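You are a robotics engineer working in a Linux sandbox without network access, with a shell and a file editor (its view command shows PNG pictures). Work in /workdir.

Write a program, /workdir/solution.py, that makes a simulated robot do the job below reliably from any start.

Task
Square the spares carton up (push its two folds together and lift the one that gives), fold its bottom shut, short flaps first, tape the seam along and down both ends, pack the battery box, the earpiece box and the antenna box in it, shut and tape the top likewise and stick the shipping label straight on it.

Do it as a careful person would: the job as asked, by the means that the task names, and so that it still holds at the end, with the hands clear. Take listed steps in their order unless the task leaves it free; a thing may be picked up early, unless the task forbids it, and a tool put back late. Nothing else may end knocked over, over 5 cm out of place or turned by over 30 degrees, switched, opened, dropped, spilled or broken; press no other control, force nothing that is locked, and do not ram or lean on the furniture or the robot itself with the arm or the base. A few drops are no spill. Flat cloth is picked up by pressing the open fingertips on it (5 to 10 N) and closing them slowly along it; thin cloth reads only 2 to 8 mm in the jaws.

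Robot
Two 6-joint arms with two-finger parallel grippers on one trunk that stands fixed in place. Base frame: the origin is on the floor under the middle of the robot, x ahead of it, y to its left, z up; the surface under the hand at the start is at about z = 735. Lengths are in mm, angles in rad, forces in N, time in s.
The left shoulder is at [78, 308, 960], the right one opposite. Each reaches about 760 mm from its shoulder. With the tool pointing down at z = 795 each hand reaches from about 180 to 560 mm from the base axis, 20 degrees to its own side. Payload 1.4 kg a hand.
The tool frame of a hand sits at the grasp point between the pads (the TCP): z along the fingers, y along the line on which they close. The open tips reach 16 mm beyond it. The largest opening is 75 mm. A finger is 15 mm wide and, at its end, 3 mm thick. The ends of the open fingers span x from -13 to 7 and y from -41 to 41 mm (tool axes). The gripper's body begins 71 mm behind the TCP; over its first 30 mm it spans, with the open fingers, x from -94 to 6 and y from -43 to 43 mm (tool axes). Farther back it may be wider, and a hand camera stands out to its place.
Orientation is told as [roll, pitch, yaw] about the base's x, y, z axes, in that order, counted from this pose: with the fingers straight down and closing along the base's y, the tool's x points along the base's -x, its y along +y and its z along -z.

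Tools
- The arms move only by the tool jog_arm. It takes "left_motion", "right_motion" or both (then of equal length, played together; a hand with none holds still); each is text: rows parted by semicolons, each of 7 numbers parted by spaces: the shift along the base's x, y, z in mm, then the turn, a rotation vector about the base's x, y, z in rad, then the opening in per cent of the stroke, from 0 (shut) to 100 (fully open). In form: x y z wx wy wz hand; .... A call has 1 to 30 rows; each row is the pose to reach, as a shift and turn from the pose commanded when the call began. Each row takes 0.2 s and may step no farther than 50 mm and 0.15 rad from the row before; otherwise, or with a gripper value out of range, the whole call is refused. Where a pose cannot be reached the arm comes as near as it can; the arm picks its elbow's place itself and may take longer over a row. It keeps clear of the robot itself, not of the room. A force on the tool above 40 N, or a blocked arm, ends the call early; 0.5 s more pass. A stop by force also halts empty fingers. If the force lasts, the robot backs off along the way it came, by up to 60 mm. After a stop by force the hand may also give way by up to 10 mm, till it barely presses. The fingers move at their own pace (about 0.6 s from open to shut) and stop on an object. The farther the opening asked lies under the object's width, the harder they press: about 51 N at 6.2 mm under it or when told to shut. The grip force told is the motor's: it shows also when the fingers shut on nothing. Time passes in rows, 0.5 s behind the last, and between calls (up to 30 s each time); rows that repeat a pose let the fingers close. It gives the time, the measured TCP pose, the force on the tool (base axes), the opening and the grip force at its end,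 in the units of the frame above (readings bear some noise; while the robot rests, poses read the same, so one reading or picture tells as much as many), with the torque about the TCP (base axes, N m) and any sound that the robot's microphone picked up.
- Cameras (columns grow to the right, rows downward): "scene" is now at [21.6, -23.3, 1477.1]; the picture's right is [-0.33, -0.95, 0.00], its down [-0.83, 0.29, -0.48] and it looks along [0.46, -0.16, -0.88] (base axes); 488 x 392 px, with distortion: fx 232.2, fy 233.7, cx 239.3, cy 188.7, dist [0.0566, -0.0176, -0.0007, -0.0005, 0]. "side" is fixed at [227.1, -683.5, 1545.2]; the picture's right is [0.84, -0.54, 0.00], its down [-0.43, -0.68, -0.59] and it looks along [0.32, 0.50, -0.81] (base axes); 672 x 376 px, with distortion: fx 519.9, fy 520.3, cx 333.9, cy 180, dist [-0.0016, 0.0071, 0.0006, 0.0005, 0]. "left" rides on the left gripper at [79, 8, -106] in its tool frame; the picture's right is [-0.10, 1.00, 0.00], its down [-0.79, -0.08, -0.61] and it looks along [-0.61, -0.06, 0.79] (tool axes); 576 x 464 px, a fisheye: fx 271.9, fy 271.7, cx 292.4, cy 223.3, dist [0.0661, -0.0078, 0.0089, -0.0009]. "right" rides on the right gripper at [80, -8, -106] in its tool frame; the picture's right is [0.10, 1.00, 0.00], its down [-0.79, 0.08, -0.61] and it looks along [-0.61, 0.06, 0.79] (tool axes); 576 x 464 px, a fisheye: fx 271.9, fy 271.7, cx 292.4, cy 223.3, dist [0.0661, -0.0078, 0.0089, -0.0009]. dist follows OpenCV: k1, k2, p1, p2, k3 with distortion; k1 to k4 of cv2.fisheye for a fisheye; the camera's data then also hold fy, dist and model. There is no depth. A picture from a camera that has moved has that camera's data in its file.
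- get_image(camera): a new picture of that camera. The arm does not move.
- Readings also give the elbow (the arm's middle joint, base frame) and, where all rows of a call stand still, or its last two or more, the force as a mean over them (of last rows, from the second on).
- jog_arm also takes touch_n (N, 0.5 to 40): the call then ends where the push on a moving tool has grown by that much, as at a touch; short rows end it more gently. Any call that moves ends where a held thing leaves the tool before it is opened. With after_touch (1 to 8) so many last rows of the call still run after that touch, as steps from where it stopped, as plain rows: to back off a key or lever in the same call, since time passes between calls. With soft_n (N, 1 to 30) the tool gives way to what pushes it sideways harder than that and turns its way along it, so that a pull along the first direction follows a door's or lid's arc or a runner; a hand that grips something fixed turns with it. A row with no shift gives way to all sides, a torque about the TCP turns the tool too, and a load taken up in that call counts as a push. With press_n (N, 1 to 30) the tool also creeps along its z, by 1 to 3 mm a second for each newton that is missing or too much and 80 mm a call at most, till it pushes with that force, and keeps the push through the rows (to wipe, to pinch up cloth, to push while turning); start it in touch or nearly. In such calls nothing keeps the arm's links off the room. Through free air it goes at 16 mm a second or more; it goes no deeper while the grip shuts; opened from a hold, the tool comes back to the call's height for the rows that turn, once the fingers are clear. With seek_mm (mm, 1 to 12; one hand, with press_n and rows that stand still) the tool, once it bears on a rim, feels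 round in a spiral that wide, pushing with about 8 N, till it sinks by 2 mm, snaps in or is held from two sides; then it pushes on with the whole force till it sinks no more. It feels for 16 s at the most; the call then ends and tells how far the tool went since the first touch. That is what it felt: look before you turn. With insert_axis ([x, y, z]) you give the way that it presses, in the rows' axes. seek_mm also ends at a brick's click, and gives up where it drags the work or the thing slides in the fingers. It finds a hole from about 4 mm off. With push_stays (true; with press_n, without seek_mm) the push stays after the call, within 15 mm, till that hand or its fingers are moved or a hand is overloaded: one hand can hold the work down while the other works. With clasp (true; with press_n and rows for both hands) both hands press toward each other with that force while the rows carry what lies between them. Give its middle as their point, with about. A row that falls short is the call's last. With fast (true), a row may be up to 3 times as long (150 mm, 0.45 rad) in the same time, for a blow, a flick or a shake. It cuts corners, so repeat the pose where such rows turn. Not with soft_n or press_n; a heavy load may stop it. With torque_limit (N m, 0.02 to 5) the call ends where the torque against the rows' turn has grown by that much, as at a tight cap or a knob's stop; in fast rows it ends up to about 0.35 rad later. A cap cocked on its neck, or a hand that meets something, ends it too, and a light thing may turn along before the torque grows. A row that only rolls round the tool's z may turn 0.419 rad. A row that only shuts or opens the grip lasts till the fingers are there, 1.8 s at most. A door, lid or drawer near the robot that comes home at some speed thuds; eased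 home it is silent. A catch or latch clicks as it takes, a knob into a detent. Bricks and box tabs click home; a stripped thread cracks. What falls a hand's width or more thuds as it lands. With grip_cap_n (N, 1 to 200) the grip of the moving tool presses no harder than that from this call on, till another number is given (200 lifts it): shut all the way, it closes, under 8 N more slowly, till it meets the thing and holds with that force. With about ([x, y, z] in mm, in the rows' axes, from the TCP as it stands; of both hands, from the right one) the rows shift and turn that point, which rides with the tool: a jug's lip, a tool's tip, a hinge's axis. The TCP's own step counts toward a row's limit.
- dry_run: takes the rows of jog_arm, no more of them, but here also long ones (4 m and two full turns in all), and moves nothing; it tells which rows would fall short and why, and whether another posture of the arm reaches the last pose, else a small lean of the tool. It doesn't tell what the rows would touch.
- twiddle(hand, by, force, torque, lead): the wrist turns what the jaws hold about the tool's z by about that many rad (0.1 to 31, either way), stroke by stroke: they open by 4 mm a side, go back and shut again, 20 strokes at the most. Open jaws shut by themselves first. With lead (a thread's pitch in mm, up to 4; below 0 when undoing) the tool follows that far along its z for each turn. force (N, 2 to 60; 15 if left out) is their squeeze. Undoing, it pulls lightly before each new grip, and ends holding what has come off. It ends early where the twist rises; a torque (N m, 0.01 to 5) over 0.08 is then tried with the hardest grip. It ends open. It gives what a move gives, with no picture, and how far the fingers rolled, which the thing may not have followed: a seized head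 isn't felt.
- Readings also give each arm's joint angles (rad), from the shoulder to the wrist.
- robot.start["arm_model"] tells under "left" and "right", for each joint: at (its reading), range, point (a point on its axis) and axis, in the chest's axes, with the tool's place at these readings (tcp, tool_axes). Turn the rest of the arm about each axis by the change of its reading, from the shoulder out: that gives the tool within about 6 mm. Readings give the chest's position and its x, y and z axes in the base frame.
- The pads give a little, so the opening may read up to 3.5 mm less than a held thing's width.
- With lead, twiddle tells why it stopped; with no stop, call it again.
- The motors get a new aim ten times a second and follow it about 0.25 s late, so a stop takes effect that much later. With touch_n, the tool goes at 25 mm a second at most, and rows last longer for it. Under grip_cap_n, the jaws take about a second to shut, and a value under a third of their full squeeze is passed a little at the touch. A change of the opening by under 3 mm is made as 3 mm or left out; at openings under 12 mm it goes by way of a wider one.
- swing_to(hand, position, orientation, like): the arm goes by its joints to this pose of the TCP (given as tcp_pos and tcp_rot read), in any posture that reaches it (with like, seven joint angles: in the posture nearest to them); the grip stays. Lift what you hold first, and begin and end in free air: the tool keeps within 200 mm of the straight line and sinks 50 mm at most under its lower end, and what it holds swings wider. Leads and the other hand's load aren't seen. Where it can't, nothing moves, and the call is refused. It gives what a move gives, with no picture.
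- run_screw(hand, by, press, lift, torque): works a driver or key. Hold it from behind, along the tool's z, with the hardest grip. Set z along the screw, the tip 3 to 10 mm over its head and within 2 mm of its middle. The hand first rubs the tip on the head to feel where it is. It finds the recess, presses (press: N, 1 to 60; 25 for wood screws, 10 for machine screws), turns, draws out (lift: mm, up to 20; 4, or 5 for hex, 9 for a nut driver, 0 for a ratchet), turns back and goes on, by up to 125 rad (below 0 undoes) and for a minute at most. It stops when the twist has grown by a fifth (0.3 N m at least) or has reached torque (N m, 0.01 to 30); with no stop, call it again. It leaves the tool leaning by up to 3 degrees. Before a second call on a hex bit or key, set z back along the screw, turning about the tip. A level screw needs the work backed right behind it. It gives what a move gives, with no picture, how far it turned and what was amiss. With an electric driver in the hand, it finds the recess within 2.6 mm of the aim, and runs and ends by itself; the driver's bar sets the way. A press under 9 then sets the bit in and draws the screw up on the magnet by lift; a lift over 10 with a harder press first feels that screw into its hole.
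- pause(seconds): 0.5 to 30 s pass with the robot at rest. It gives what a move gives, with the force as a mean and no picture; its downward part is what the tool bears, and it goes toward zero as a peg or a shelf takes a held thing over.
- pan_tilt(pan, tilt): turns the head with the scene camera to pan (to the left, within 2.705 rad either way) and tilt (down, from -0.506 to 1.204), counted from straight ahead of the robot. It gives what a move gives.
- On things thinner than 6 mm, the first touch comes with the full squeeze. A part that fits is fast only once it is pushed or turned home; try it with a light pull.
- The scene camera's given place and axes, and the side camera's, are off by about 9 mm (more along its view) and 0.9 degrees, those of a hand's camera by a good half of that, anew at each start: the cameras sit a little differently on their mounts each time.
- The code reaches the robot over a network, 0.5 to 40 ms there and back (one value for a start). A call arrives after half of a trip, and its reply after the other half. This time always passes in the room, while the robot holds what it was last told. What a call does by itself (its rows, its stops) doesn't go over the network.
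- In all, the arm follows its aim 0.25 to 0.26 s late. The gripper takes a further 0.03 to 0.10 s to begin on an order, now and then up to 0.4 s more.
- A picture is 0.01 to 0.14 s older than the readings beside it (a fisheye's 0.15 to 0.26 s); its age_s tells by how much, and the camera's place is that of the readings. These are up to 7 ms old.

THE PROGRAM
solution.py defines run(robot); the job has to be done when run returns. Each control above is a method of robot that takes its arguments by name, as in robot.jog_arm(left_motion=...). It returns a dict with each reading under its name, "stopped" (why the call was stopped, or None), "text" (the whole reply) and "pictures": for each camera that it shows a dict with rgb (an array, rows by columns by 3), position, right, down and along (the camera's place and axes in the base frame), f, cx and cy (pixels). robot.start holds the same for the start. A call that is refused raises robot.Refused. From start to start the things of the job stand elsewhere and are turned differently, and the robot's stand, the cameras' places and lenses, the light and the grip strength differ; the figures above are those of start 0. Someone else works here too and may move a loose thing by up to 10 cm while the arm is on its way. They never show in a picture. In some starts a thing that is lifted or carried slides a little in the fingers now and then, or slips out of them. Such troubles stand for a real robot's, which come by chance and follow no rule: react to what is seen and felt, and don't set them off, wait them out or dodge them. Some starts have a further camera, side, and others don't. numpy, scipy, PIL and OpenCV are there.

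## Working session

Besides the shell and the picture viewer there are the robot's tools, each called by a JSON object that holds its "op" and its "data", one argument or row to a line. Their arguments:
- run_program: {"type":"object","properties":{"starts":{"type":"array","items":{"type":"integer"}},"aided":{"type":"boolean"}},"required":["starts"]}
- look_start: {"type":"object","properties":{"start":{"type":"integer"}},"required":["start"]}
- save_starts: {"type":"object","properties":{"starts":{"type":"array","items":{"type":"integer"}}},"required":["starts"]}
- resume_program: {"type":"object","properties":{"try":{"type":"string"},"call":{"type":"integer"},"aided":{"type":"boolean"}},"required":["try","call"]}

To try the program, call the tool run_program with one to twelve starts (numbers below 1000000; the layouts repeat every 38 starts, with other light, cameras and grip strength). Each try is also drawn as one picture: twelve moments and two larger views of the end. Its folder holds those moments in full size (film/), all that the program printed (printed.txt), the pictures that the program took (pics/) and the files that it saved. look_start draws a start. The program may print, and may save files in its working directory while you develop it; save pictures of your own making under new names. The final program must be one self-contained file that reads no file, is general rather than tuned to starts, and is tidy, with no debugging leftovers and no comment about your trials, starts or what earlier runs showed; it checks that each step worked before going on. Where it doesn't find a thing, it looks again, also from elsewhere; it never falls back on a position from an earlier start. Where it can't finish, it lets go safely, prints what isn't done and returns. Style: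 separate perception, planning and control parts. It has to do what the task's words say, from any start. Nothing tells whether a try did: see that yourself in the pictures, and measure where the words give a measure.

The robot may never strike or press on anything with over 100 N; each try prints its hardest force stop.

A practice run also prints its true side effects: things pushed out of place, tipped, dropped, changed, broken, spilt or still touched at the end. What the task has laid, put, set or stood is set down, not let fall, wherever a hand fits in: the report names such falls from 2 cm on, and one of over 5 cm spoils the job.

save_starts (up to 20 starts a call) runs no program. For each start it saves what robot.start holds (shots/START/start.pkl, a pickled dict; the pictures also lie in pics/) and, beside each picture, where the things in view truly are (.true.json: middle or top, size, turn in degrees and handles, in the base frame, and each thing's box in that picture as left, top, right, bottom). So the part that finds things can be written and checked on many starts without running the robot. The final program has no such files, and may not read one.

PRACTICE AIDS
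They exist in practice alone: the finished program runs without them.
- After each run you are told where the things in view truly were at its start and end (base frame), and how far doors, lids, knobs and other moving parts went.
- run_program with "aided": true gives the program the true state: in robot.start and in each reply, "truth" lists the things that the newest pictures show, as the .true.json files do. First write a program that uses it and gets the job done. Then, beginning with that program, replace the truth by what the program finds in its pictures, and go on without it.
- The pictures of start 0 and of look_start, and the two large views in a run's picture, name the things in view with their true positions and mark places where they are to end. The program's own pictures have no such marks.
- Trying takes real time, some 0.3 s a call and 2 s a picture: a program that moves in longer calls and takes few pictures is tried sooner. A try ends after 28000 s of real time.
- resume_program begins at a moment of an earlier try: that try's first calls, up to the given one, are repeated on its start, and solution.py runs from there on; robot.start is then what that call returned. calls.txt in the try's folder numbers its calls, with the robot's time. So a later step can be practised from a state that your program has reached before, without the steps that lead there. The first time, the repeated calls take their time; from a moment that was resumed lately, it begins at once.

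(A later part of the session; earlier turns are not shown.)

```bash
cd /workdir; cat src/perception.py
```

```text
from things import *

# ======================================================================================================================
# Perception
# ======================================================================================================================


def first_hits(start, rays, faces):
    """For each ray, the number of the first face that it meets (-1 for none) and how far away that is."""
    normals = unit(np.cross(faces[:, 1] - faces[:, 0], faces[:, 3] - faces[:, 0]))
    slope = rays @ normals.T
    ranges = ((faces[:, 0] - start) * normals).sum(-1) / np.where(np.abs(slope) < 1e-9, 1e-9, slope)
    inward = np.cross(normals[:, None], np.roll(faces, -1, 1) - faces)
    margins = np.einsum('rk,fek->rfe', rays, inward) * ranges[..., None] + ((start - faces) * inward).sum(-1)
    ranges = np.where((margins >= 0).all(-1) & (ranges > 0), ranges, np.inf)
    return np.where(np.isfinite(ranges.min(1)), ranges.argmin(1), -1), ranges.min(1)


class Camera:
    """Maps between the pixels of one picture and the base frame."""

    def __init__(self, data, mount=None):
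        u, _, vt = np.linalg.svd(np.column_stack([data['right'], data['down'], data['along']]))
        shift, turn = mount or (ZERO, np.eye(3))
        self.position, self.R = vec(*data['position']) + u @ vt @ shift, u @ vt @ turn
        self.focus, self.centre = vec(data['f'], data.get('fy', data['f'])), vec(data['cx'], data['cy'])
        self.k = vec(*data.get('dist', [0] * 5))
        self.fisheye = data.get('model') == 'fisheye'

    def project(self, points):
        seen, k = (points - self.position) @ self.R, self.k
        if self.fisheye:
            r = norm(seen[..., :2]) + 1e-9
            angle = np.minimum(np.arctan2(r, seen[..., 2]), 1.7)
            plane = seen[..., :2] * (angle * np.polyval([*k[3::-1], 1], angle ** 2) / r)[..., None]
        else:
            x, y = np.moveaxis(seen[..., :2] / np.maximum(seen[..., 2:], 1e-3), -1, 0)
            r2 = np.minimum(x * x + y * y, 3.5)
            gain = np.polyval([k[4], k[1], k[0], 1], r2)
            plane = np.stack([x * gain + 2 * k[2] * x * y + k[3] * (r2 + 2 * x * x),
                              y * gain + 2 * k[3] * x * y + k[2] * (r2 + 2 * y * y)], -1)
        return plane * self.focus + self.centre

    def onto(self, points, z):
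        """Where the rays through these points meet the level plane at z."""
        rays = points - self.position
        return self.position + rays * ((z - self.position[2]) / np.minimum(rays[..., 2], -1e-3))[..., None]


class Picture:
    """A picture with its camera, the arms that hide parts of it, and its colours as they differ from the table's."""

    def __init__(self, data, arms, mount=None):
        self.camera, self.arms = Camera(data, mount), arms
        self.rgb = np.asarray(data['rgb'], np.float32)
        logs = np.log(cv2.GaussianBlur(self.rgb, (0, 0), 0.6) + 4)
        shades = np.dstack([logs[..., 0] - logs[..., 1], logs[..., 1] - logs[..., 2], logs[..., 1]])
        self.red, self.yellow, self.light = np.moveaxis(shades - self.table_shade(shades), -1, 0)

    def table_shade(self, shades):
        """The table is the warmer one of the bright colours in the middle of the work."""
        points = grid(range(330, 660, 8), range(-640, 170, 8), [TABLE]).T
        seen = self.sample(shades, points[self.shows(points)])
        if len(seen) < 50:
            seen = shades.reshape(-1, 3)
        bright = seen[seen[:, 2] >= np.percentile(seen[:, 2], 92) - 0.15]
        return np.median(bright[bright[:, 1] >= np.percentile(bright[:, 1], 35)], 0).astype(np.float32)

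    def paint(self, colour):
        """For each pixel, how much it has of this colour, from 0 to 1."""
        red, yellow, light = self.red, self.yellow, self.light
        brown = 3.25 * red + 4.05 * yellow
        return {
            'brown': lambda: ramp(brown - 0.8 * np.clip(light, -0.3, 0.2), 0.45, 0.95) * ramp(red, 0, 0.05),
            'tape': lambda: ramp(brown, 1.9, 2.6) * ramp(red, 0.15, 0.22),
            'white': lambda: ramp(-brown, 0.3, 0.7) * ramp(light, -0.5, -0.25),
            'dark': lambda: ramp(-light, 0.6, 1.0),
            'table': lambda: ramp(light, -0.5, -0.25),
            'platform': lambda: ramp(-yellow, 0.1, 0.25) * ramp(-light, 0.3, 0.6),
            'gun': lambda: ramp(red, 0.19, 0.27),
            'battery box': lambda: ramp(-yellow, 0.35, 0.55) * ramp(-red, 0.2, 0.35) * ramp(light, -1.6, -1.2),
            'earpiece box': lambda: ramp(-red, 0.25, 0.4) * ramp(yellow, -0.2, -0.05),
            'antenna box': lambda: ramp(yellow, 0.35, 0.6) * ramp(yellow - 2.5 * red, 0.1, 0.3),
            'not table': lambda: np.maximum(ramp(np.hypot(red, yellow), 0.1, 0.22), ramp(-light, 0.5, 0.9)),
        }[colour]().astype(np.float32)

    def at(self, image, pixels):
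        flat = pixels.reshape(-1, 2).astype(np.float32)
        rows = np.resize(flat, (len(flat) // 1000 + 1, 1000, 2))
        values = cv2.remap(image, rows, None, cv2.INTER_LINEAR, borderMode=cv2.BORDER_REPLICATE)
        return values.reshape(-1, *image.shape[2:])[:len(flat)].reshape(pixels.shape[:-1] + image.shape[2:])

    def sample(self, image, points):
        return self.at(image, self.camera.project(points))

    def spans(self, points, lengths):
        """The pixels that lengths cover at these points."""
        seen = (points - self.camera.position) @ self.camera.R
        return lengths * self.camera.focus[0] / np.maximum(norm(seen) if self.camera.fisheye else seen[..., 2], lengths)

    def spread(self, paint, thing, width):
        """The paint, smeared over a width at a thing's place."""
        return cv2.dilate(paint, np.ones((1 + int(self.spans(thing.origin, width)),) * 2))

    def shows(self, points):
        """Which points lie in the picture with no arm before them."""
        pixels = self.camera.project(points)
        framed = ((pixels > 2) & (pixels < vec(*self.rgb.shape[1::-1]) - 3)).all(-1)
        rays, to_balls = points - self.camera.position, self.arms.middles - self.camera.position
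        ranges = norm(rays)[..., None]
        along = np.clip((rays / ranges) @ to_balls.T, 0, ranges)
        squares = (to_balls ** 2).sum(-1) - 2 * along * ((rays / ranges) @ to_balls.T) + along ** 2
        return framed & (squares > self.arms.radii ** 2).all(-1)

    def locate(self, thing, evidence, reach, yaws, table=None, cell=4.0):
        """The place within reach, and on the table, where the thing covers the most evidence; also that a cell."""
        z = thing.faces()[..., 2].mean()
        shadows = [self.camera.onto(replace(thing, yaw=yaw).faces(), z)[..., :2] for yaw in yaws]
        low, high = np.min(shadows, (0, 1, 2)) - cell, np.max(shadows, (0, 1, 2)) + cell
        steps, size = int(reach / cell), np.ceil((high - low) / cell).astype(int)
        xs, ys = (low[i] + cell * np.arange(-steps, size[i] + steps) for i in (0, 1))
        cells = np.stack(np.broadcast_arrays(xs[None], ys[:, None], z), -1)
        plan = (self.sample(evidence, cells) * self.shows(cells)).astype(np.float32)
        shifts = cell * np.dstack(np.meshgrid(*[np.arange(-steps, steps + 1)] * 2, [0]))
        allowed = True if table is None else table.inside(thing.origin + shifts) > 0
        best = -np.inf, thing, 0.0
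        for yaw, shadow in zip(yaws, shadows):
            mask = np.zeros(size[::-1], np.uint8)
            for face in shadow:
                cv2.fillConvexPoly(mask, np.round((face - low) / cell * 8).astype(np.int32), 1, shift=3)
            scores = np.where(allowed, cv2.matchTemplate(plan, mask.astype(np.float32), cv2.TM_CCORR), -1e9)
            row, column = np.unravel_index(scores.argmax(), scores.shape)
            if scores.max() > best[0]:
                x, y = vec(thing.x, thing.y) + shifts[row, column, :2]
                best = scores.max(), replace(thing, x=x, y=y, yaw=yaw), scores.max() / mask.sum()
        return best[1:]

    def edges(self, faces, spacing):
        """Points on the faces' edges that can be seen, as (face, corner, share of the way to the next corner).

        Also the direction across each edge in the picture, outward on the outline, and which ones are on the outline.
        """
        sides = np.roll(faces, -1, 1) - faces
        counts = np.maximum(norm(sides) / spacing, 1).astype(int)
        marks = np.array([(f, c, (i + 0.5) / n) for (f, c), n in np.ndenumerate(counts) for i in range(n)])
        face, corner, share = marks[:, 0].astype(int), marks[:, 1].astype(int), marks[:, 2:]
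        points, start = faces[face, corner] + share * sides[face, corner], self.camera.position
        rays, ranges = unit(points - start), norm(points - start)
        aside = unit(np.cross(rays, sides[face, corner]) + 1e-9) * 2.5 / self.camera.focus[0]
        one, other = (first_hits(start, unit(rays + sign * aside), faces)[0] for sign in (1, -1))
        normals = unit(np.cross(sides[:, 0], sides[:, 1]))
        outline = (one < 0) != (other < 0)
        folded = (one >= 0) & (other >= 0) & (np.abs((normals[one] * normals[other]).sum(-1)) < 0.9)
        keep = (outline | folded) & (first_hits(start, rays, faces)[1] > ranges - 8) & self.shows(points)
        pixels = self.camera.project(points)
        across = self.camera.project(points + aside * (ranges * np.where(one < 0, 1, -1))[:, None]) - pixels
        along = unit(self.camera.project(points + 0.01 * sides[face, corner]) - pixels + 1e-9)
        across = unit(across - along * (across * along).sum(-1, keepdims=True) + 1e-9)
        return (face[keep], corner[keep], share[keep]), across[keep], outline[keep]

    def snap(self, pixels, across, outline, paint, reach):
        """How far across from each pixel the best edge lies, and how clear it is, from 0 to 1."""
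        offsets = np.arange(-reach - 2, reach + 2.1, 0.5)
        along = across[:, ::-1] * vec(1, -1)
        probes = pixels[:, None] + offsets[:, None] * across[:, None]
        colours = np.mean([self.at(self.rgb, probes + k * along[:, None]) for k in (-1, 0, 1)], 0)
        steps = norm(colours[:, 2:] - colours[:, :-2])[:, 2:-2] / (colours.mean((1, 2))[:, None] + 30)
        painted = self.at(paint, probes)
        falls = np.where(outline[:, None], ramp(painted[:, 1:-7] - painted[:, 7:-1], 0.1, 0.5), 0.6)
        peaks = (steps[:, 1:-1] >= steps[:, :-2]) & (steps[:, 1:-1] >= steps[:, 2:])
        clear = ramp(steps[:, 1:-1], 0.03, 0.12) * falls * peaks
        offsets = offsets[4:-4]
        best = (clear * np.sqrt(steps[:, 1:-1]) * np.exp(-(offsets / reach) ** 2)).argmax(1)
        rows = np.arange(len(best))
        before, peak, after = (steps[rows, best + k] for k in (0, 1, 2))
        return offsets[best] + 0.25 * np.clip((after - before) / (2 * peak - before - after + 1e-9), -1, 1), clear[rows, best]

    def likeness(self, thing, paint):
        """How well the picture bears a thing out, by the paint within its outline and by its edges."""
        faces = thing.faces()
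        mask = np.zeros(paint.shape, np.uint8)
        for face in self.camera.project(faces):
            cv2.fillConvexPoly(mask, np.round(face * 8).astype(np.int32), 1, shift=3)
        for pixel, radius in zip(self.camera.project(self.arms.middles), self.spans(self.arms.middles, self.arms.radii)):
            cv2.circle(mask, np.clip(pixel, -9999, 9999).astype(int).tolist(), int(radius), 0, -1)
        (face, corner, share), across, outline = self.edges(faces, 7.0)
        if not len(face):
            return 0.0
        pixels = self.camera.project(faces[face, corner] * (1 - share) + faces[face, (corner + 1) % 4] * share)
        return ((paint - 0.5) * mask).sum() + 3 * (self.snap(pixels, across, outline, paint, 1.0)[1] - 0.25).sum()

    def refine(self, thing, paint, spreads, reaches=(4, 3, 2, 1.5), spacing=7.0, expected=None):
        """Fits the named fields of a thing to the edges in the picture; each may stray by about its spread.

        Gives the thing, and how many points of its outline show and which share of these lies on an edge.
        """
        names, spread = list(spreads), vec(*spreads.values())
        values, first = (vec(*(getattr(one, name) for name in names)) for one in (thing, expected or thing))

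        def varied(v):
            return replace(thing, **dict(zip(names, v.tolist())))

        def pixels_of(v):
            faces = varied(v).faces()
            return self.camera.project(faces[face, corner] * (1 - share) + faces[face, (corner + 1) % 4] * share)

        for reach in reaches:
            (face, corner, share), across, outline = self.edges(varied(values).faces(), spacing)
            if outline.sum() < 4:
                return thing, 0, 0.0
            pixels = pixels_of(values)
            offsets, clear = self.snap(pixels, across, outline, paint, reach)
            slopes = np.column_stack([((pixels_of(values + step) - pixels) * across).sum(-1) / step.sum()
                                      for step in np.diag(0.02 * spread)])
            change = np.zeros(len(names))
            for _ in range(5):
                weights = clear / (1 + ((offsets - slopes @ change) / (0.3 * reach)) ** 2)
                change = np.linalg.solve((slopes.T * weights) @ slopes + np.diag(spread ** -2),
                                         (slopes.T * weights) @ offsets + (first - values) / spread ** 2)
            values = values + change
        on_edge = (np.abs(offsets - slopes @ change) < 1) & (clear > 0.3)
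        return varied(values), outline.sum(), on_edge[outline].mean()


@dataclass(frozen=True)
class Deck:
    """The top of the robot's own platform, as it seems to lie to a camera that sits a little off its told pose."""
    origin: np.ndarray
    x: float = 0.0
    y: float = 0.0
    z: float = 0.0
    roll: float = 0.0
    pitch: float = 0.0
    yaw: float = 0.0
    TOP = sheet(vec(153, -396, 910), 792 * EY, -221 * EX)

    @property
    def turn(self):
        return rz(self.yaw) @ ry(self.pitch) @ rx(self.roll)

    def faces(self):
        return (self.origin + (self.TOP - self.origin + vec(self.x, self.y, self.z)) @ self.turn.T)[None]


def find_mount(picture):
    """How the head camera really sits, as a shift and a turn in its own axes; None if the platform doesn't show."""
    camera, paint = picture.camera, picture.paint('platform')
    deck, _ = picture.locate(Deck(camera.position), paint - 0.5, 48, (-2, -1, 0, 1, 2))
    spreads = dict(x=9, y=9, z=11, roll=0.9, pitch=0.9, yaw=0.9)
    deck, shown, fitting = picture.refine(deck, paint, spreads, (6, 5, 4, 3, 2, 1.5), 5.0, Deck(camera.position))
    if shown < 100 or fitting < 0.55:
        return None
    return -camera.R.T @ vec(deck.x, deck.y, deck.z), camera.R.T @ deck.turn.T @ camera.R


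def find_table(picture):
    """The table by its front and left edges, where the picture gets darker."""
    def edge(lines, outward):
        shown = picture.shows(lines)
        level = np.where(shown, picture.sample(picture.paint('table'), lines), np.nan)
        falls = np.nansum(level[:-4] - level[4:], 1) / (5 + shown[4:].sum(1))
        return lines[2 + falls.argmax(), 0] @ np.abs(outward)

    front = edge(grid(range(420, 190, -3), range(-450, 120, 6), [TABLE]).T.reshape(77, -1, 3), -EX)
    left = edge(grid(front + np.arange(10, 150, 4), range(90, 540, 3), [TABLE]).T.reshape(-1, 150, 3).swapaxes(0, 1), EY)
    table, shown, fitting = picture.refine(Table(front, left, 0), picture.paint('table'), dict(x=10, y=10, yaw=3), (6, 4, 2))
    return table if shown > 50 and fitting > 0.25 else None


def find_leaflet(picture, table):
    """The leaflet by its foot: white above it, and none of that before or beside it."""
    white = picture.paint('white')
    along, across = grid(np.linspace(-205, 205, 30), (10, 20))
    ends, up = grid((-1, 1), np.linspace(10, 70, 15))
    inner = np.r_[np.c_[0.45 * across, along, 0.89 * across], np.c_[0.45 * up, 200 * ends, 0.89 * up]]
    outer = np.r_[np.c_[-across, along, 0 * across], np.c_[0.45 * up, 222 * ends, 0.89 * up]]
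    x, y, yaw = grid(table.x + np.arange(330, 600, 10), table.y + np.arange(-680, -300, 12), range(-16, 17, 4))
    inner, outer = (np.c_[x, y, 0 * x + TABLE][:, None] + p @ np.swapaxes(rz(yaw), 1, 2) for p in (inner, outer))
    score = ((picture.sample(white, inner) - picture.sample(white, outer)) * picture.shows(outer)).mean(1)
    best = score.argmax()
    leaflet = Leaflet(x[best], y[best], yaw[best])
    return picture.refine(leaflet, white, dict(x=10, y=10, yaw=4), (4, 2))[0] if score[best] > 0.15 else None


def find_box(picture, guess, reach, table):
    hue, other = picture.paint(guess.name), picture.paint('not table')
    evidence = hue + other * picture.spread(hue, guess, 70) - 0.55
    box, cover = picture.locate(guess, evidence, reach, range(0, 180, 10), table)
    box, shown, fitting = picture.refine(box, other, dict(x=10, y=10, yaw=10), spacing=4.0)
    return box if cover > 0.15 and shown > 25 and fitting > 0.5 else None


def find_feeder(picture, guess, reach, table):
    """The feeder by the white label in its dark frame."""
    white, dark = picture.paint('white'), picture.paint('dark')
    evidence = 2 * dark * picture.spread(white, guess, 90) + white * picture.spread(dark, guess, 90) - 0.7
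    feeder, cover = picture.locate(guess, evidence, reach, range(-45, 46, 10), replace(table, y=table.y - 40))
    label, _ = picture.locate(Label(feeder.x, feeder.y, 0), white - 0.3, 40, range(-48, 49, 6), cell=3.0)
    label, shown, fitting = picture.refine(label, white, dict(x=10, y=10, yaw=10), spacing=4.0)
    return feeder.put(label) if cover > 0.1 and shown > 40 and fitting > 0.5 else None


def find_gun(picture, guess, reach, yaws, table):
    paint = picture.paint('gun')
    gun, cover = picture.locate(guess, paint - 0.5, reach, yaws, table)
    gun, shown, fitting = picture.refine(gun, paint, dict(x=10, y=10, yaw=8), spacing=5.0)
    return gun if cover > 0.12 and shown > 30 and fitting > 0.4 else None


def find_flat(picture, guess, reach, yaws, table):
    """The flat carton. The slots between its upper flaps are dark, and lie nearer to the fold at -a."""
    brown = picture.paint('brown')
    flat, cover = picture.locate(guess, brown - 0.5, reach, yaws, table, 6.0)
    flat, shown, fitting = picture.refine(flat, brown, dict(x=10, y=10, yaw=5), (5, 3, 2, 1.5))
    if cover < 0.15 or shown < 60 or fitting < 0.5:
        return None
    x, y = flat.at(Tube.WALL)[:2]
    along, across = grid(range(40, 61, 2), np.r_[-128:-56:4, 60:132:4])

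    def slots(tube):
        points = tube.world(np.c_[along, across, 0 * along + 13]).reshape(11, -1, 3)
        light = picture.sample(picture.light, points)
        return ((np.median(light, 0) - light.min(0)) * picture.shows(points).all(0)).sum()

    return max(flat, replace(flat, x=x, y=y, yaw=wrapped(flat.yaw + 180)), key=slots)


def find_carton(picture, guess, reach, turn, table, doubts):
    """The lying or standing carton. doubts: field -> the values that it may have."""
    brown = picture.paint('brown')
    spreads = dict(x=10, y=10, yaw=5)
    if isinstance(guess, Tube):
        spreads['angle'] = 5
    else:
        spreads.update({side: 1.5 if getattr(guess, side) in (0, 90) else 6 for side in SIDES}, skew=guess.play)
    spreads.update(dict.fromkeys(doubts, 6))
    carton = guess
    for _ in range(2):
        carton, cover = picture.locate(carton, brown - 0.5, reach, carton.yaw + np.linspace(-turn, turn, 9), table)
        for name, values in doubts.items():
            carton = max((replace(carton, **{name: v}) for v in values), key=lambda c: picture.likeness(c, brown))
        reach, turn = 16, min(turn, 6)
    carton, shown, fitting = picture.refine(carton, brown, spreads)
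    return carton if cover > 0.1 and shown > 50 and fitting > 0.55 else None


def has_moved(picture, thing, colour):
    """Whether the picture shows the thing's colour well away from the thing's place."""
    paint = picture.paint(colour)
    if isinstance(thing, Box):
        paint = np.maximum(paint, picture.paint('not table') * picture.spread(paint, thing, 50))
    seen, cover = picture.locate(thing, paint - 0.5, 130, thing.yaw + vec(0, -10, 10, -25, 25))
    _, stayed = picture.locate(thing, paint - 0.5, 16, thing.yaw + vec(0, -5, 5))
    return not seen.near(thing, 20, 15) and cover > stayed + 0.02


def find_label(picture, carton):
    """The label on the carton's top."""
    white = picture.paint('white')
    label, cover = picture.locate(Label(*carton.at(0, 20)[:2], carton.yaw, carton.rim + 5), white - 0.3, 66,
                                  carton.yaw + np.arange(-30, 31, 6), cell=3.0)
    label, shown, fitting = picture.refine(label, white, dict(x=10, y=10, yaw=10), spacing=4.0)
    return label if cover > 0.1 and shown > 40 and fitting > 0.5 else None


def taped_shares(picture, carton):
    """How much of the seam, and of the way down the left end, bears tape."""
    tape = picture.paint('tape')
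    seam = grid(range(-114, 115, 4), range(-16, 17, 4), [5]).T.reshape(-1, 9, 3)
    end = grid(range(-32, -3, 2), range(-16, 17, 4), [-HALF_LONG]).T[:, ::-1].reshape(-1, 9, 3)
    return [(picture.sample(tape, carton.world(points)).mean(1) > 0.4).mean() for points in (seam, end)]


def find_likeliest(picture, guesses, reach, turn, table):
    """The carton in that one of several states which the picture bears out best."""
    found = [find_carton(picture, guess, reach, turn, table, doubts) for guess, doubts in guesses]
    brown = picture.paint('brown')
    return max(filter(None, found), key=lambda carton: picture.likeness(carton, brown), default=None)


def find_roller(picture, carton, expected):
    return expected
```

```bash
cd /workdir; sed -n 1,330p src/planning.py
```

```text
from things import *

# ======================================================================================================================
# Planning: ways for the arms
# ======================================================================================================================

SHUT_HAND = tool_balls(0)
TOWARD_MIDDLE = {'left': 1, 'right': -1}                # along the carton's a


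@dataclass(frozen=True)
class Aim:
    """Where a hand is to be, its opening and the force that it is to exert there. What is left out stays."""
    p: np.ndarray = None
    R: np.ndarray = None
    grip: float = None
    push: np.ndarray = None

    def after(self, last):
        return replace(last, **{name: value for name, value in vars(self).items() if value is not None})


def tip_aim(tip, R, grip=None, push=None):
    return Aim(tip - TIP * R[:, 2], R, grip, push)


@dataclass(frozen=True)
class Way:
    """Poses for a hand, one after another, and how well they suit its arm: 1 is roomy, below 0 impossible."""
    hand: str
    score: float
    p: np.ndarray
    R: np.ndarray

    def aim(self, index, grip=None, push=None):
        return Aim(self.p[index], self.R[index], grip, push)

    def balls(self, tool, extra=0.0):
        middles, radii = arm_balls(self.hand, solve(self.hand, self.p, self.R)[0], tool)
        return Balls(middles, radii + extra)


def clearance(hand, joints, tool, obstacles):
    """The least distance from an arm to the obstacles and to the robot itself."""
    middles, radii = arm_balls(hand, joints, tool)
    gaps = [(obstacle.gap(middles) - radii).min(-1) for obstacle in [*obstacles, MAST]]
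    gaps.append((PLATFORM.gap(middles[..., 4:, :]) - radii[4:] - 5).min(-1))
    gaps.append((norm(middles[..., :3, None, :] - middles[..., None, 10:, :]) - 40 - radii[10:]).min((-1, -2)))
    gaps.append((norm(middles[..., 9:, :] - ARM_FOOT[hand]) - 60 - radii[9:]).min(-1))
    return np.min(gaps, 0)


def ease(hand, p, R, tool, obstacles):
    """The scores of n ways of m poses each (p: n, m, 3; R: n, m, 3, 3)."""
    joints, margin = solve(hand, p, R)
    score = np.minimum(margin.min(-1) / 0.4, 1.5)
    score[np.abs(np.diff(joints, axis=1)).max((1, 2), initial=0) > 1.6] = -1
    good = score > 0
    if good.any():
        room = np.minimum(clearance(hand, joints[good], tool, obstacles).min(-1) / 30, 1.5)
        score[good] = np.minimum(score[good], room) + 0.1 * np.maximum(score[good], room) * (room > 0)
    return score


def room_ease(hand, p, R, tool, obstacles):
    """The scores of the same ways by the room that these balls of the tool have, with no regard to the arm."""
    middles = p[..., None, :] + tool[:, :3] @ np.swapaxes(R, -1, -2)
    return np.min([(obstacle.gap(middles) - tool[:, 3]).min((1, 2)) for obstacle in obstacles], 0) / 30


def best_way(hand, p, R, tool, obstacles, limit=np.inf, liking=0.0):
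    """The best of n ways. limit caps their scores, and liking is added to them for the choice."""
    R = np.broadcast_to(R, p.shape + (3,))
    scores = np.minimum(ease(hand, p, R, tool, obstacles), limit)
    best = np.argmax(scores + liking * (scores > 0.1))
    return Way(hand, scores[best], p[best], R[best])


def tip_way(hand, tips, R, tool, obstacles, **options):
    return best_way(hand, tips - TIP * R[..., 2], R, tool, obstacles, **options)


def gliding_way(hand, p, R, obstacles, limit=np.inf):
    """Takes one of n poses at each of m stations (p: m, n, 3), so that the arm has room and the hand turns little."""
    stations, R = np.arange(len(p)), np.broadcast_to(R, p.shape + (3,))
    scores = ease(hand, p.reshape(-1, 1, 3), R.reshape(-1, 1, 3, 3), SHUT_HAND, obstacles).reshape(p.shape[:2])
    scores = np.minimum(scores, limit)
    kept = stations[:, None], np.argsort(-scores)[:, :250]
    scores, p, R = scores[kept], p[kept], R[kept]
    rolls, costs = solve(hand, p, R)[0][..., 5], np.exp(np.minimum(-scores / 0.2, 12))
    total, came_from = costs[0], []
    for i in stations[1:]:
        turning = 3 - R[i - 1].reshape(-1, 9) @ R[i].reshape(-1, 9).T
        options = total[:, None] + 2 * turning + 9 * (np.abs(rolls[i - 1][:, None] - rolls[i]) > 1.5)
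        came_from.append(options.argmin(0))
        total = options.min(0) + costs[i]
    picks = [total.argmin()]
    for before in reversed(came_from):
        picks.insert(0, before[picks[0]])
    return Way(hand, scores[stations, picks].min(), p[stations, picks], R[stations, picks])


def route(hand, start, goal, tool, obstacles, margin=25.0):
    """Joint angles along a short way that keeps clear, or None. Near its ends it may be as close as they are."""
    random, ends = np.random.default_rng(0), np.array([start, goal])
    end_gaps, end_places = clearance(hand, ends, tool, obstacles) - 3, tool_pose(hand, ends)[0]
    low, high = LOWEST + vec(0.1, 0.1, 0.6, 0.1, 0.2, 0.1), HIGHEST - vec(0.1, 0.1, 0.1, 0.1, 0.2, 0.1)

    def rate(ways, steps):
        share = np.linspace(0, 1, steps)[:, None]
        joints = (ways[:, :-1, None] * (1 - share) + ways[:, 1:, None] * share).reshape(len(ways), -1, 6)
        places = tool_pose(hand, joints)[0]
        wanted = np.minimum(margin, (end_gaps + 0.25 * norm(places[..., None, :] - end_places)).min(-1))
        lack = np.maximum(wanted - clearance(hand, joints, tool, obstacles), 0).max(-1)
        return lack, (norm(np.diff(places, axis=1)) + 150 * norm(np.diff(joints, axis=1))).sum(-1) + 300 * lack

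    way = np.linspace(start, goal, 5)
    lack = rate(way[None], 12)[0][0]
    if lack == 0:
        return ends
    for spread in (0.5, 0.5, 0.35, 0.25, 0.15, 0.1, 0.06, 0.6, 0.6, 0.4, 0.4, 0.25, 0.15, 0.1, 0.05):
        noise = 0.6 * random.normal(size=(99, 1, 6)) + 0.5 * random.normal(size=(99, 3, 6))
        ways = np.repeat(way[None], 100, 0)
        ways[1:, 1:-1] = np.clip(way[1:-1] + spread * noise * vec(0.6, 0.7, 0.7, 1, 1, 1), low, high)
        lacks, costs = rate(ways, 8)
        way, lack = ways[costs.argmin()], lacks[costs.argmin()]
        if lack < 2 and spread < 0.07:
            break
    return way if lack < 0.5 * margin else None


# ----------------------------------------------------------------------------------------------------------------------
# Moving things on the table


def lowered(obstacles, depth):
    """The obstacles, sunk a little so that fingertips may come down to the table."""
    return [Block(o.middle - depth * EZ, o.R, o.half) if isinstance(o, Block) else o for o in obstacles]


def pressing_way(hand, points, obstacles):
    """A shut hand comes down on the first point, steeply enough to grip, passes the others and rises."""
    tips = np.vstack([points[0] + 35 * EZ, points, points[-1] + 35 * EZ])
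    R = attitude(*grid(range(0, 41, 10), range(0, 360, 20), range(0, 360, 45)))
    return gliding_way(hand, tips[:, None] - TIP * R[..., 2], R, lowered(obstacles, 12))


def dragging_ways(thing, goal, points, obstacles):
    """Both hands bear on points of a thing (in its own axes) and take it to the goal."""
    ways = {}
    for hand in HANDS:
        passed = np.array([thing.toward(goal, share).world(points[hand]) for share in np.linspace(0, 1, 5)])
        ways[hand] = pressing_way(hand, passed, obstacles)
        obstacles = obstacles + [replace(ways[hand], p=ways[hand].p[1:-1:2], R=ways[hand].R[1:-1:2]).balls(SHUT_HAND, 20)]
    return ways


def box_dragging_way(box, goal, obstacles):
    return pressing_way('left', np.linspace(box.origin, goal.origin, 3) + box.size[2] * EZ, obstacles)


def flat_dragging_ways(flat, goal, obstacles):
    middle, leftward = vec(Tube.WALL / 2, 0, 11), EY @ flat.toward(goal, 0.5).R
    spread = leftward * min(150, 105 / max(abs(leftward[1]), 0.1))
    return dragging_ways(flat, goal, {'left': middle + spread, 'right': middle - spread}, obstacles)


def shut_dragging_ways(carton, goal, obstacles):
    return dragging_ways(carton, goal, {'left': vec(-85, 45, 4), 'right': vec(70, -45, 4)}, obstacles)


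def towing_way(carton, goal, obstacles):
    """The left hand pinches the upright back flap and takes the carton along by it."""
    along, tilt = grid((-85, -70, -55, -40), (45, 55, 65))
    held = np.c_[along, np.full_like(along, HALF_WIDE - 2), np.full_like(along, 66)]
    stations = [(carton.toward(goal, share), up) for share, up in ((0, 45), (0, 0), (0.5, 0), (1, 0), (1, 45))]
    p = np.stack([there.world(held) + up * EZ for there, up in stations], 1)
    R = np.stack([there.R @ attitude(tilt, 0) for there, _ in stations], 1)
    return best_way('left', p, R, tool_balls(60), obstacles, liking=-np.abs(along + 70) / 60 - np.abs(tilt - 55) / 30)


# ----------------------------------------------------------------------------------------------------------------------
# Squaring the carton up and standing it on its top flaps

RAISING = (  # the wall's angle, the push between the hands, how far the tip lags under the fold, the hand's lean
    (2, 28, 3, 0), (4, 28, 3, 0), (7, 28, 3, 0), (11, 28, 3, 0), (22, 14, 8, 0), (32, 8, 10, 0), (45, 5, 14, 0.1),
    (60, 3, 18, 0.2), (75, 2, 20, 0.3), (90, 2, 20, 0.3))
TIPPING = (  # the tilt of the carton, that of the pinched flap, the share of the way, the height, the lifting force
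    (0, -20, 0, 0, 0), (10, -12, 0.1, 0, 0.5), (25, -8, 0.35, 2, 0.5), (40, -6, 0.6, 5, 0.7), (55, -5, 0.85, 8, 1),
    (65, -4, 1, 8, 1), (65, -3, 1, 0, 0), (73, -2, 1, 0, 0), (81, -1, 1, 0, -0.3), (89, -1, 1, 0, -0.5))


def backing_aim(tube, out, up, lean=0.7, push=None):
    """The left fingertips at the fold that stays on the table; they slant so as to meet the lower layer."""
    return tip_aim(tube.at(-Tube.HALF_FLOOR - out, 0, up), frame(lean * tube.a - EZ, -tube.b), 0, push)


def raising_aim(tube, angle, out, lag, lean=0.0, push=None):
    """The right fingertips at the fold that rises; they stand so as to meet the upper layer."""
    tip = tube.at(Tube.HALF_FLOOR + Tube.WALL * cos(angle) + out, 0, 2 + Tube.WALL * sin(angle) - lag)
    fingers = (0.08 - 1.25 * lean) * tube.a + (0.05 + angle / 360) * tube.b - EZ
    return tip_aim(tip, frame(fingers, -tube.b), 0, push)


def overfolding_aim(tube, angle, force=0.0, down=0.0):
    """The right fingertips on the outside of the raised wall."""
    along, outward = cos(angle) * tube.a + sin(angle) * EZ, sin(angle) * tube.a - cos(angle) * EZ
    tip = tube.at(Tube.HALF_FLOOR) + 150 * along + 4 * outward
    return tip_aim(tip, frame(0.3 * tube.b - 0.35 * tube.a - EZ, -tube.b), 0, -force * outward - down * EZ)


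def way_through(hand, aims, tool, obstacles):
    return best_way(hand, np.array([[a.p for a in aims]]), np.array([[a.R for a in aims]]), tool, obstacles)


def squaring_ways(tube, obstacles):
    left = [backing_aim(tube, 25, 60), backing_aim(tube, 25, 2), backing_aim(tube, 3, 3, 1.5)]
    right = [raising_aim(tube, 0, 25, -60), raising_aim(tube, 0, 25, 0), raising_aim(tube, 45, 8, 14, 0.1),
             raising_aim(tube, 90, 10, 20, 0.3), overfolding_aim(tube, 133)]
    return [way_through(hand, aims, SHUT_HAND, lowered(obstacles, 20)) for hand, aims in zip(HANDS, (left, right))]


def tipping_frames(tube, goal):
    """For each row of TIPPING, the tube's lower far edge, about which it tips, and its axes."""
    start, end = tube.at(0, 133), vec(goal.x, goal.y, TABLE) - 89 * goal.b
    return [(start + (end - start) * share + up * EZ, tube.toward(goal, share).R @ rx(-tilt))
            for tilt, _, share, up, _ in TIPPING]


def tipping_way(tube, goal, obstacles):
    """The left hand pinches the upper bottom flap: before it, on it, through TIPPING, and clear above it."""
    along, turn, roll = grid(range(-60, 41, 20), range(-60, 61, 10), (0, 180))
    held = rz(turn) @ frame(EY, -EX) @ rz(roll)
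    hinge = np.c_[along, np.full_like(along, -181), np.full_like(along, 176)]
    frames = tipping_frames(tube, goal)
    p = [edge + (hinge + rx(row[1]) @ vec(0, -66, 0)) @ axes.T for (edge, axes), row in zip(frames, TIPPING)]
    R = [axes @ rx(row[1]) @ held for (_, axes), row in zip(frames, TIPPING)]
    on = frames[0][0] + (hinge - 66 * EY) @ tube.R.T
    p, R = np.stack([on - 50 * tube.b + 8 * EZ, on, *p, p[-1] + 55 * EZ], 1), np.stack([R[0], R[0], *R, R[-1]], 1)
    limit = room_ease('left', p[:, 1:2], R[:, 1:2], HAND_BALLS, replace(tube, angle=90).blocks()) + 0.3
    return best_way('left', p, R, tool_balls(10), obstacles, limit)


# ----------------------------------------------------------------------------------------------------------------------
# Folding flaps

SHORT_FOLD = vec(0, 0, 12, 25, 38, 52, 67, 80, 95, 110, 128, 145, 160)
LONG_FOLD = vec(0, 0, 10, 20, 32, 45, 57, 70, 82, 92)


def folding_way(hand, carton, side, angles, turned, choices, obstacles, liking=0.0):
    """Shut fingers lie across a flap's edge from inside and bear it down; then they turn and go on with their tips.

    choices: rows of the place along the crease, the first and last tilt, and the first and last heading from outward.
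    """
    middle, axes, _ = carton.crease(side)
    outward, crease = axes[:, 0], axes[:, 1]
    place, tilt0, tilt1, off0, off1 = choices[:, :, None]
    R = attitude(tilt0 + (tilt1 - tilt0) * turned, heading(outward) + off0 + (off1 - off0) * turned)
    along, outside = (ry(-angles) @ EZ) @ axes.T, (ry(-angles) @ EX) @ axes.T
    slant = R[..., 2] @ crease
    over = np.clip((R[..., 2] * outside).sum(-1) / np.sqrt(1 - slant ** 2), 0, 1)[..., None]
    place = place + 23 * slant[:, :1] / np.sqrt(1 - slant[:, :1] ** 2)
    tips = middle + 2 * EZ + place[..., None] * crease + (FLAP - 23 * np.sqrt(1 - over ** 2)) * along + (23 * over + 6) * outside
    tips[:, 0] += 25 * EZ
    return tip_way(hand, tips, R, SHUT_HAND, obstacles, liking=liking)


def short_folding_way(carton, side, obstacles):
    place, tilt0, tilt1, off, kept = grid((-20, 0, 20), (66, 70), (20, 30), range(-20, 21, 10), (0, 0.5, 1))
    deep = replace(carton, **{other: 130 for other in SHORT_FLAPS if getattr(carton, other) > 45})
    return folding_way('right', carton, side, SHORT_FOLD, ramp(SHORT_FOLD, 66, 110),
                       np.array([place, tilt0, tilt1, off, off * kept]), obstacles + deep.blocks(without=[side]),
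                       tilt0 / 10 - np.abs(off) / 100)


def long_folding_way(carton, side, obstacles):
    choices = grid((-85, -65, -45, -25), (66, 70, 74, 78), (30, 40, 50), (30, 40, 50, 60), (0, 0.5, 1))
    steep = np.tan(np.radians(choices[1])) * sin(choices[3]) > np.tan(np.radians(58))
    place, tilt0, tilt1, off, kept = choices[:, steep]
    sign = -SIDES[side][1]
    parts = lowered([carton.body()], 14) + ([carton.flap('front')] if side == 'back' else [])
    return folding_way('left', carton, side, LONG_FOLD, ramp(LONG_FOLD, 50, 90),
                       np.array([sign * place, tilt0, tilt1, sign * (90 - off), sign * (90 - off * kept)]), obstacles + parts)


# ----------------------------------------------------------------------------------------------------------------------
# Taping

ROLLER_RADIUS = 13.0
TAPING = (  # the roller's place along the seam and above the rim, and the gun's lean
    (175, -48, 12), (137, -48, 14), (137, 0, 18), (116, 22, 20), (50, 17, 35), (-30, 17, 38),
    (-85, 17, 42), (-150, 20, 42), (-150, -8, 43), (-150, -48, 44), (-137, -48, 31), (-180, 50, 35))
TAPING_GRASP = attitude(18, 0, 180)                     # tool axes in the gun's axes


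def gun_balls(grasp):
    return np.c_[(Gun.BALLS[:, :3] - Gun.GRIP) @ grasp, Gun.BALLS[:, 3]]


def gun_way(gun, obstacles):
    """Over the gun's handle and on it, in the grasp for taping."""
    grip = gun.world(Gun.GRIP)
    return best_way('right', np.array([[grip + 70 * EZ, grip]]), gun.R @ TAPING_GRASP, tool_balls(60),
                    lowered(obstacles, 20))


def gun_moving_way(gun, goal, obstacles):
    """Over the gun's handle, on it, a little above the table to the goal, down, and up again."""
    tilts = vec(20, 28, 36, 44)
    stations = [(gun.toward(goal, share), up) for share, up in
                ((0, 70), (0, 0), (0, 25), (0.5, 25), (1, 25), (1, 0), (1, 70))]
    p = np.array([[there.world(Gun.GRIP) + up * EZ for there, up in stations]] * len(tilts))
    R = np.stack([there.R @ attitude(tilts, 0) for there, _ in stations], 1)
    return best_way('right', p, R, tool_balls(60), lowered(obstacles, 20), 0.5, -tilts / 200)


def roller_aim(carton, grasp, along, up, lean, across=0.0, push=None):
    """The gun stands on its roller, square to the seam, and leans by its handle toward the left end."""
    axes = carton.R @ np.column_stack([(sin(lean), 0, -cos(lean)), (cos(lean), 0, sin(lean)), -EY])
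    return Aim(carton.at(along, across, up) + axes @ (Gun.GRIP - Gun.ROLLER), axes @ grasp, 0, push)


def taping_way(carton, obstacles, stations=TAPING):
    aims = [roller_aim(carton, TAPING_GRASP, *station) for station in stations]
    return way_through('right', aims, tool_balls(30, gun_balls(TAPING_GRASP)), obstacles)


def holding_way(carton, tips, R, grip, stations, obstacles, liking):
    """The left hand comes down on the carton's top, out of the way of the right arm at these stations."""
```

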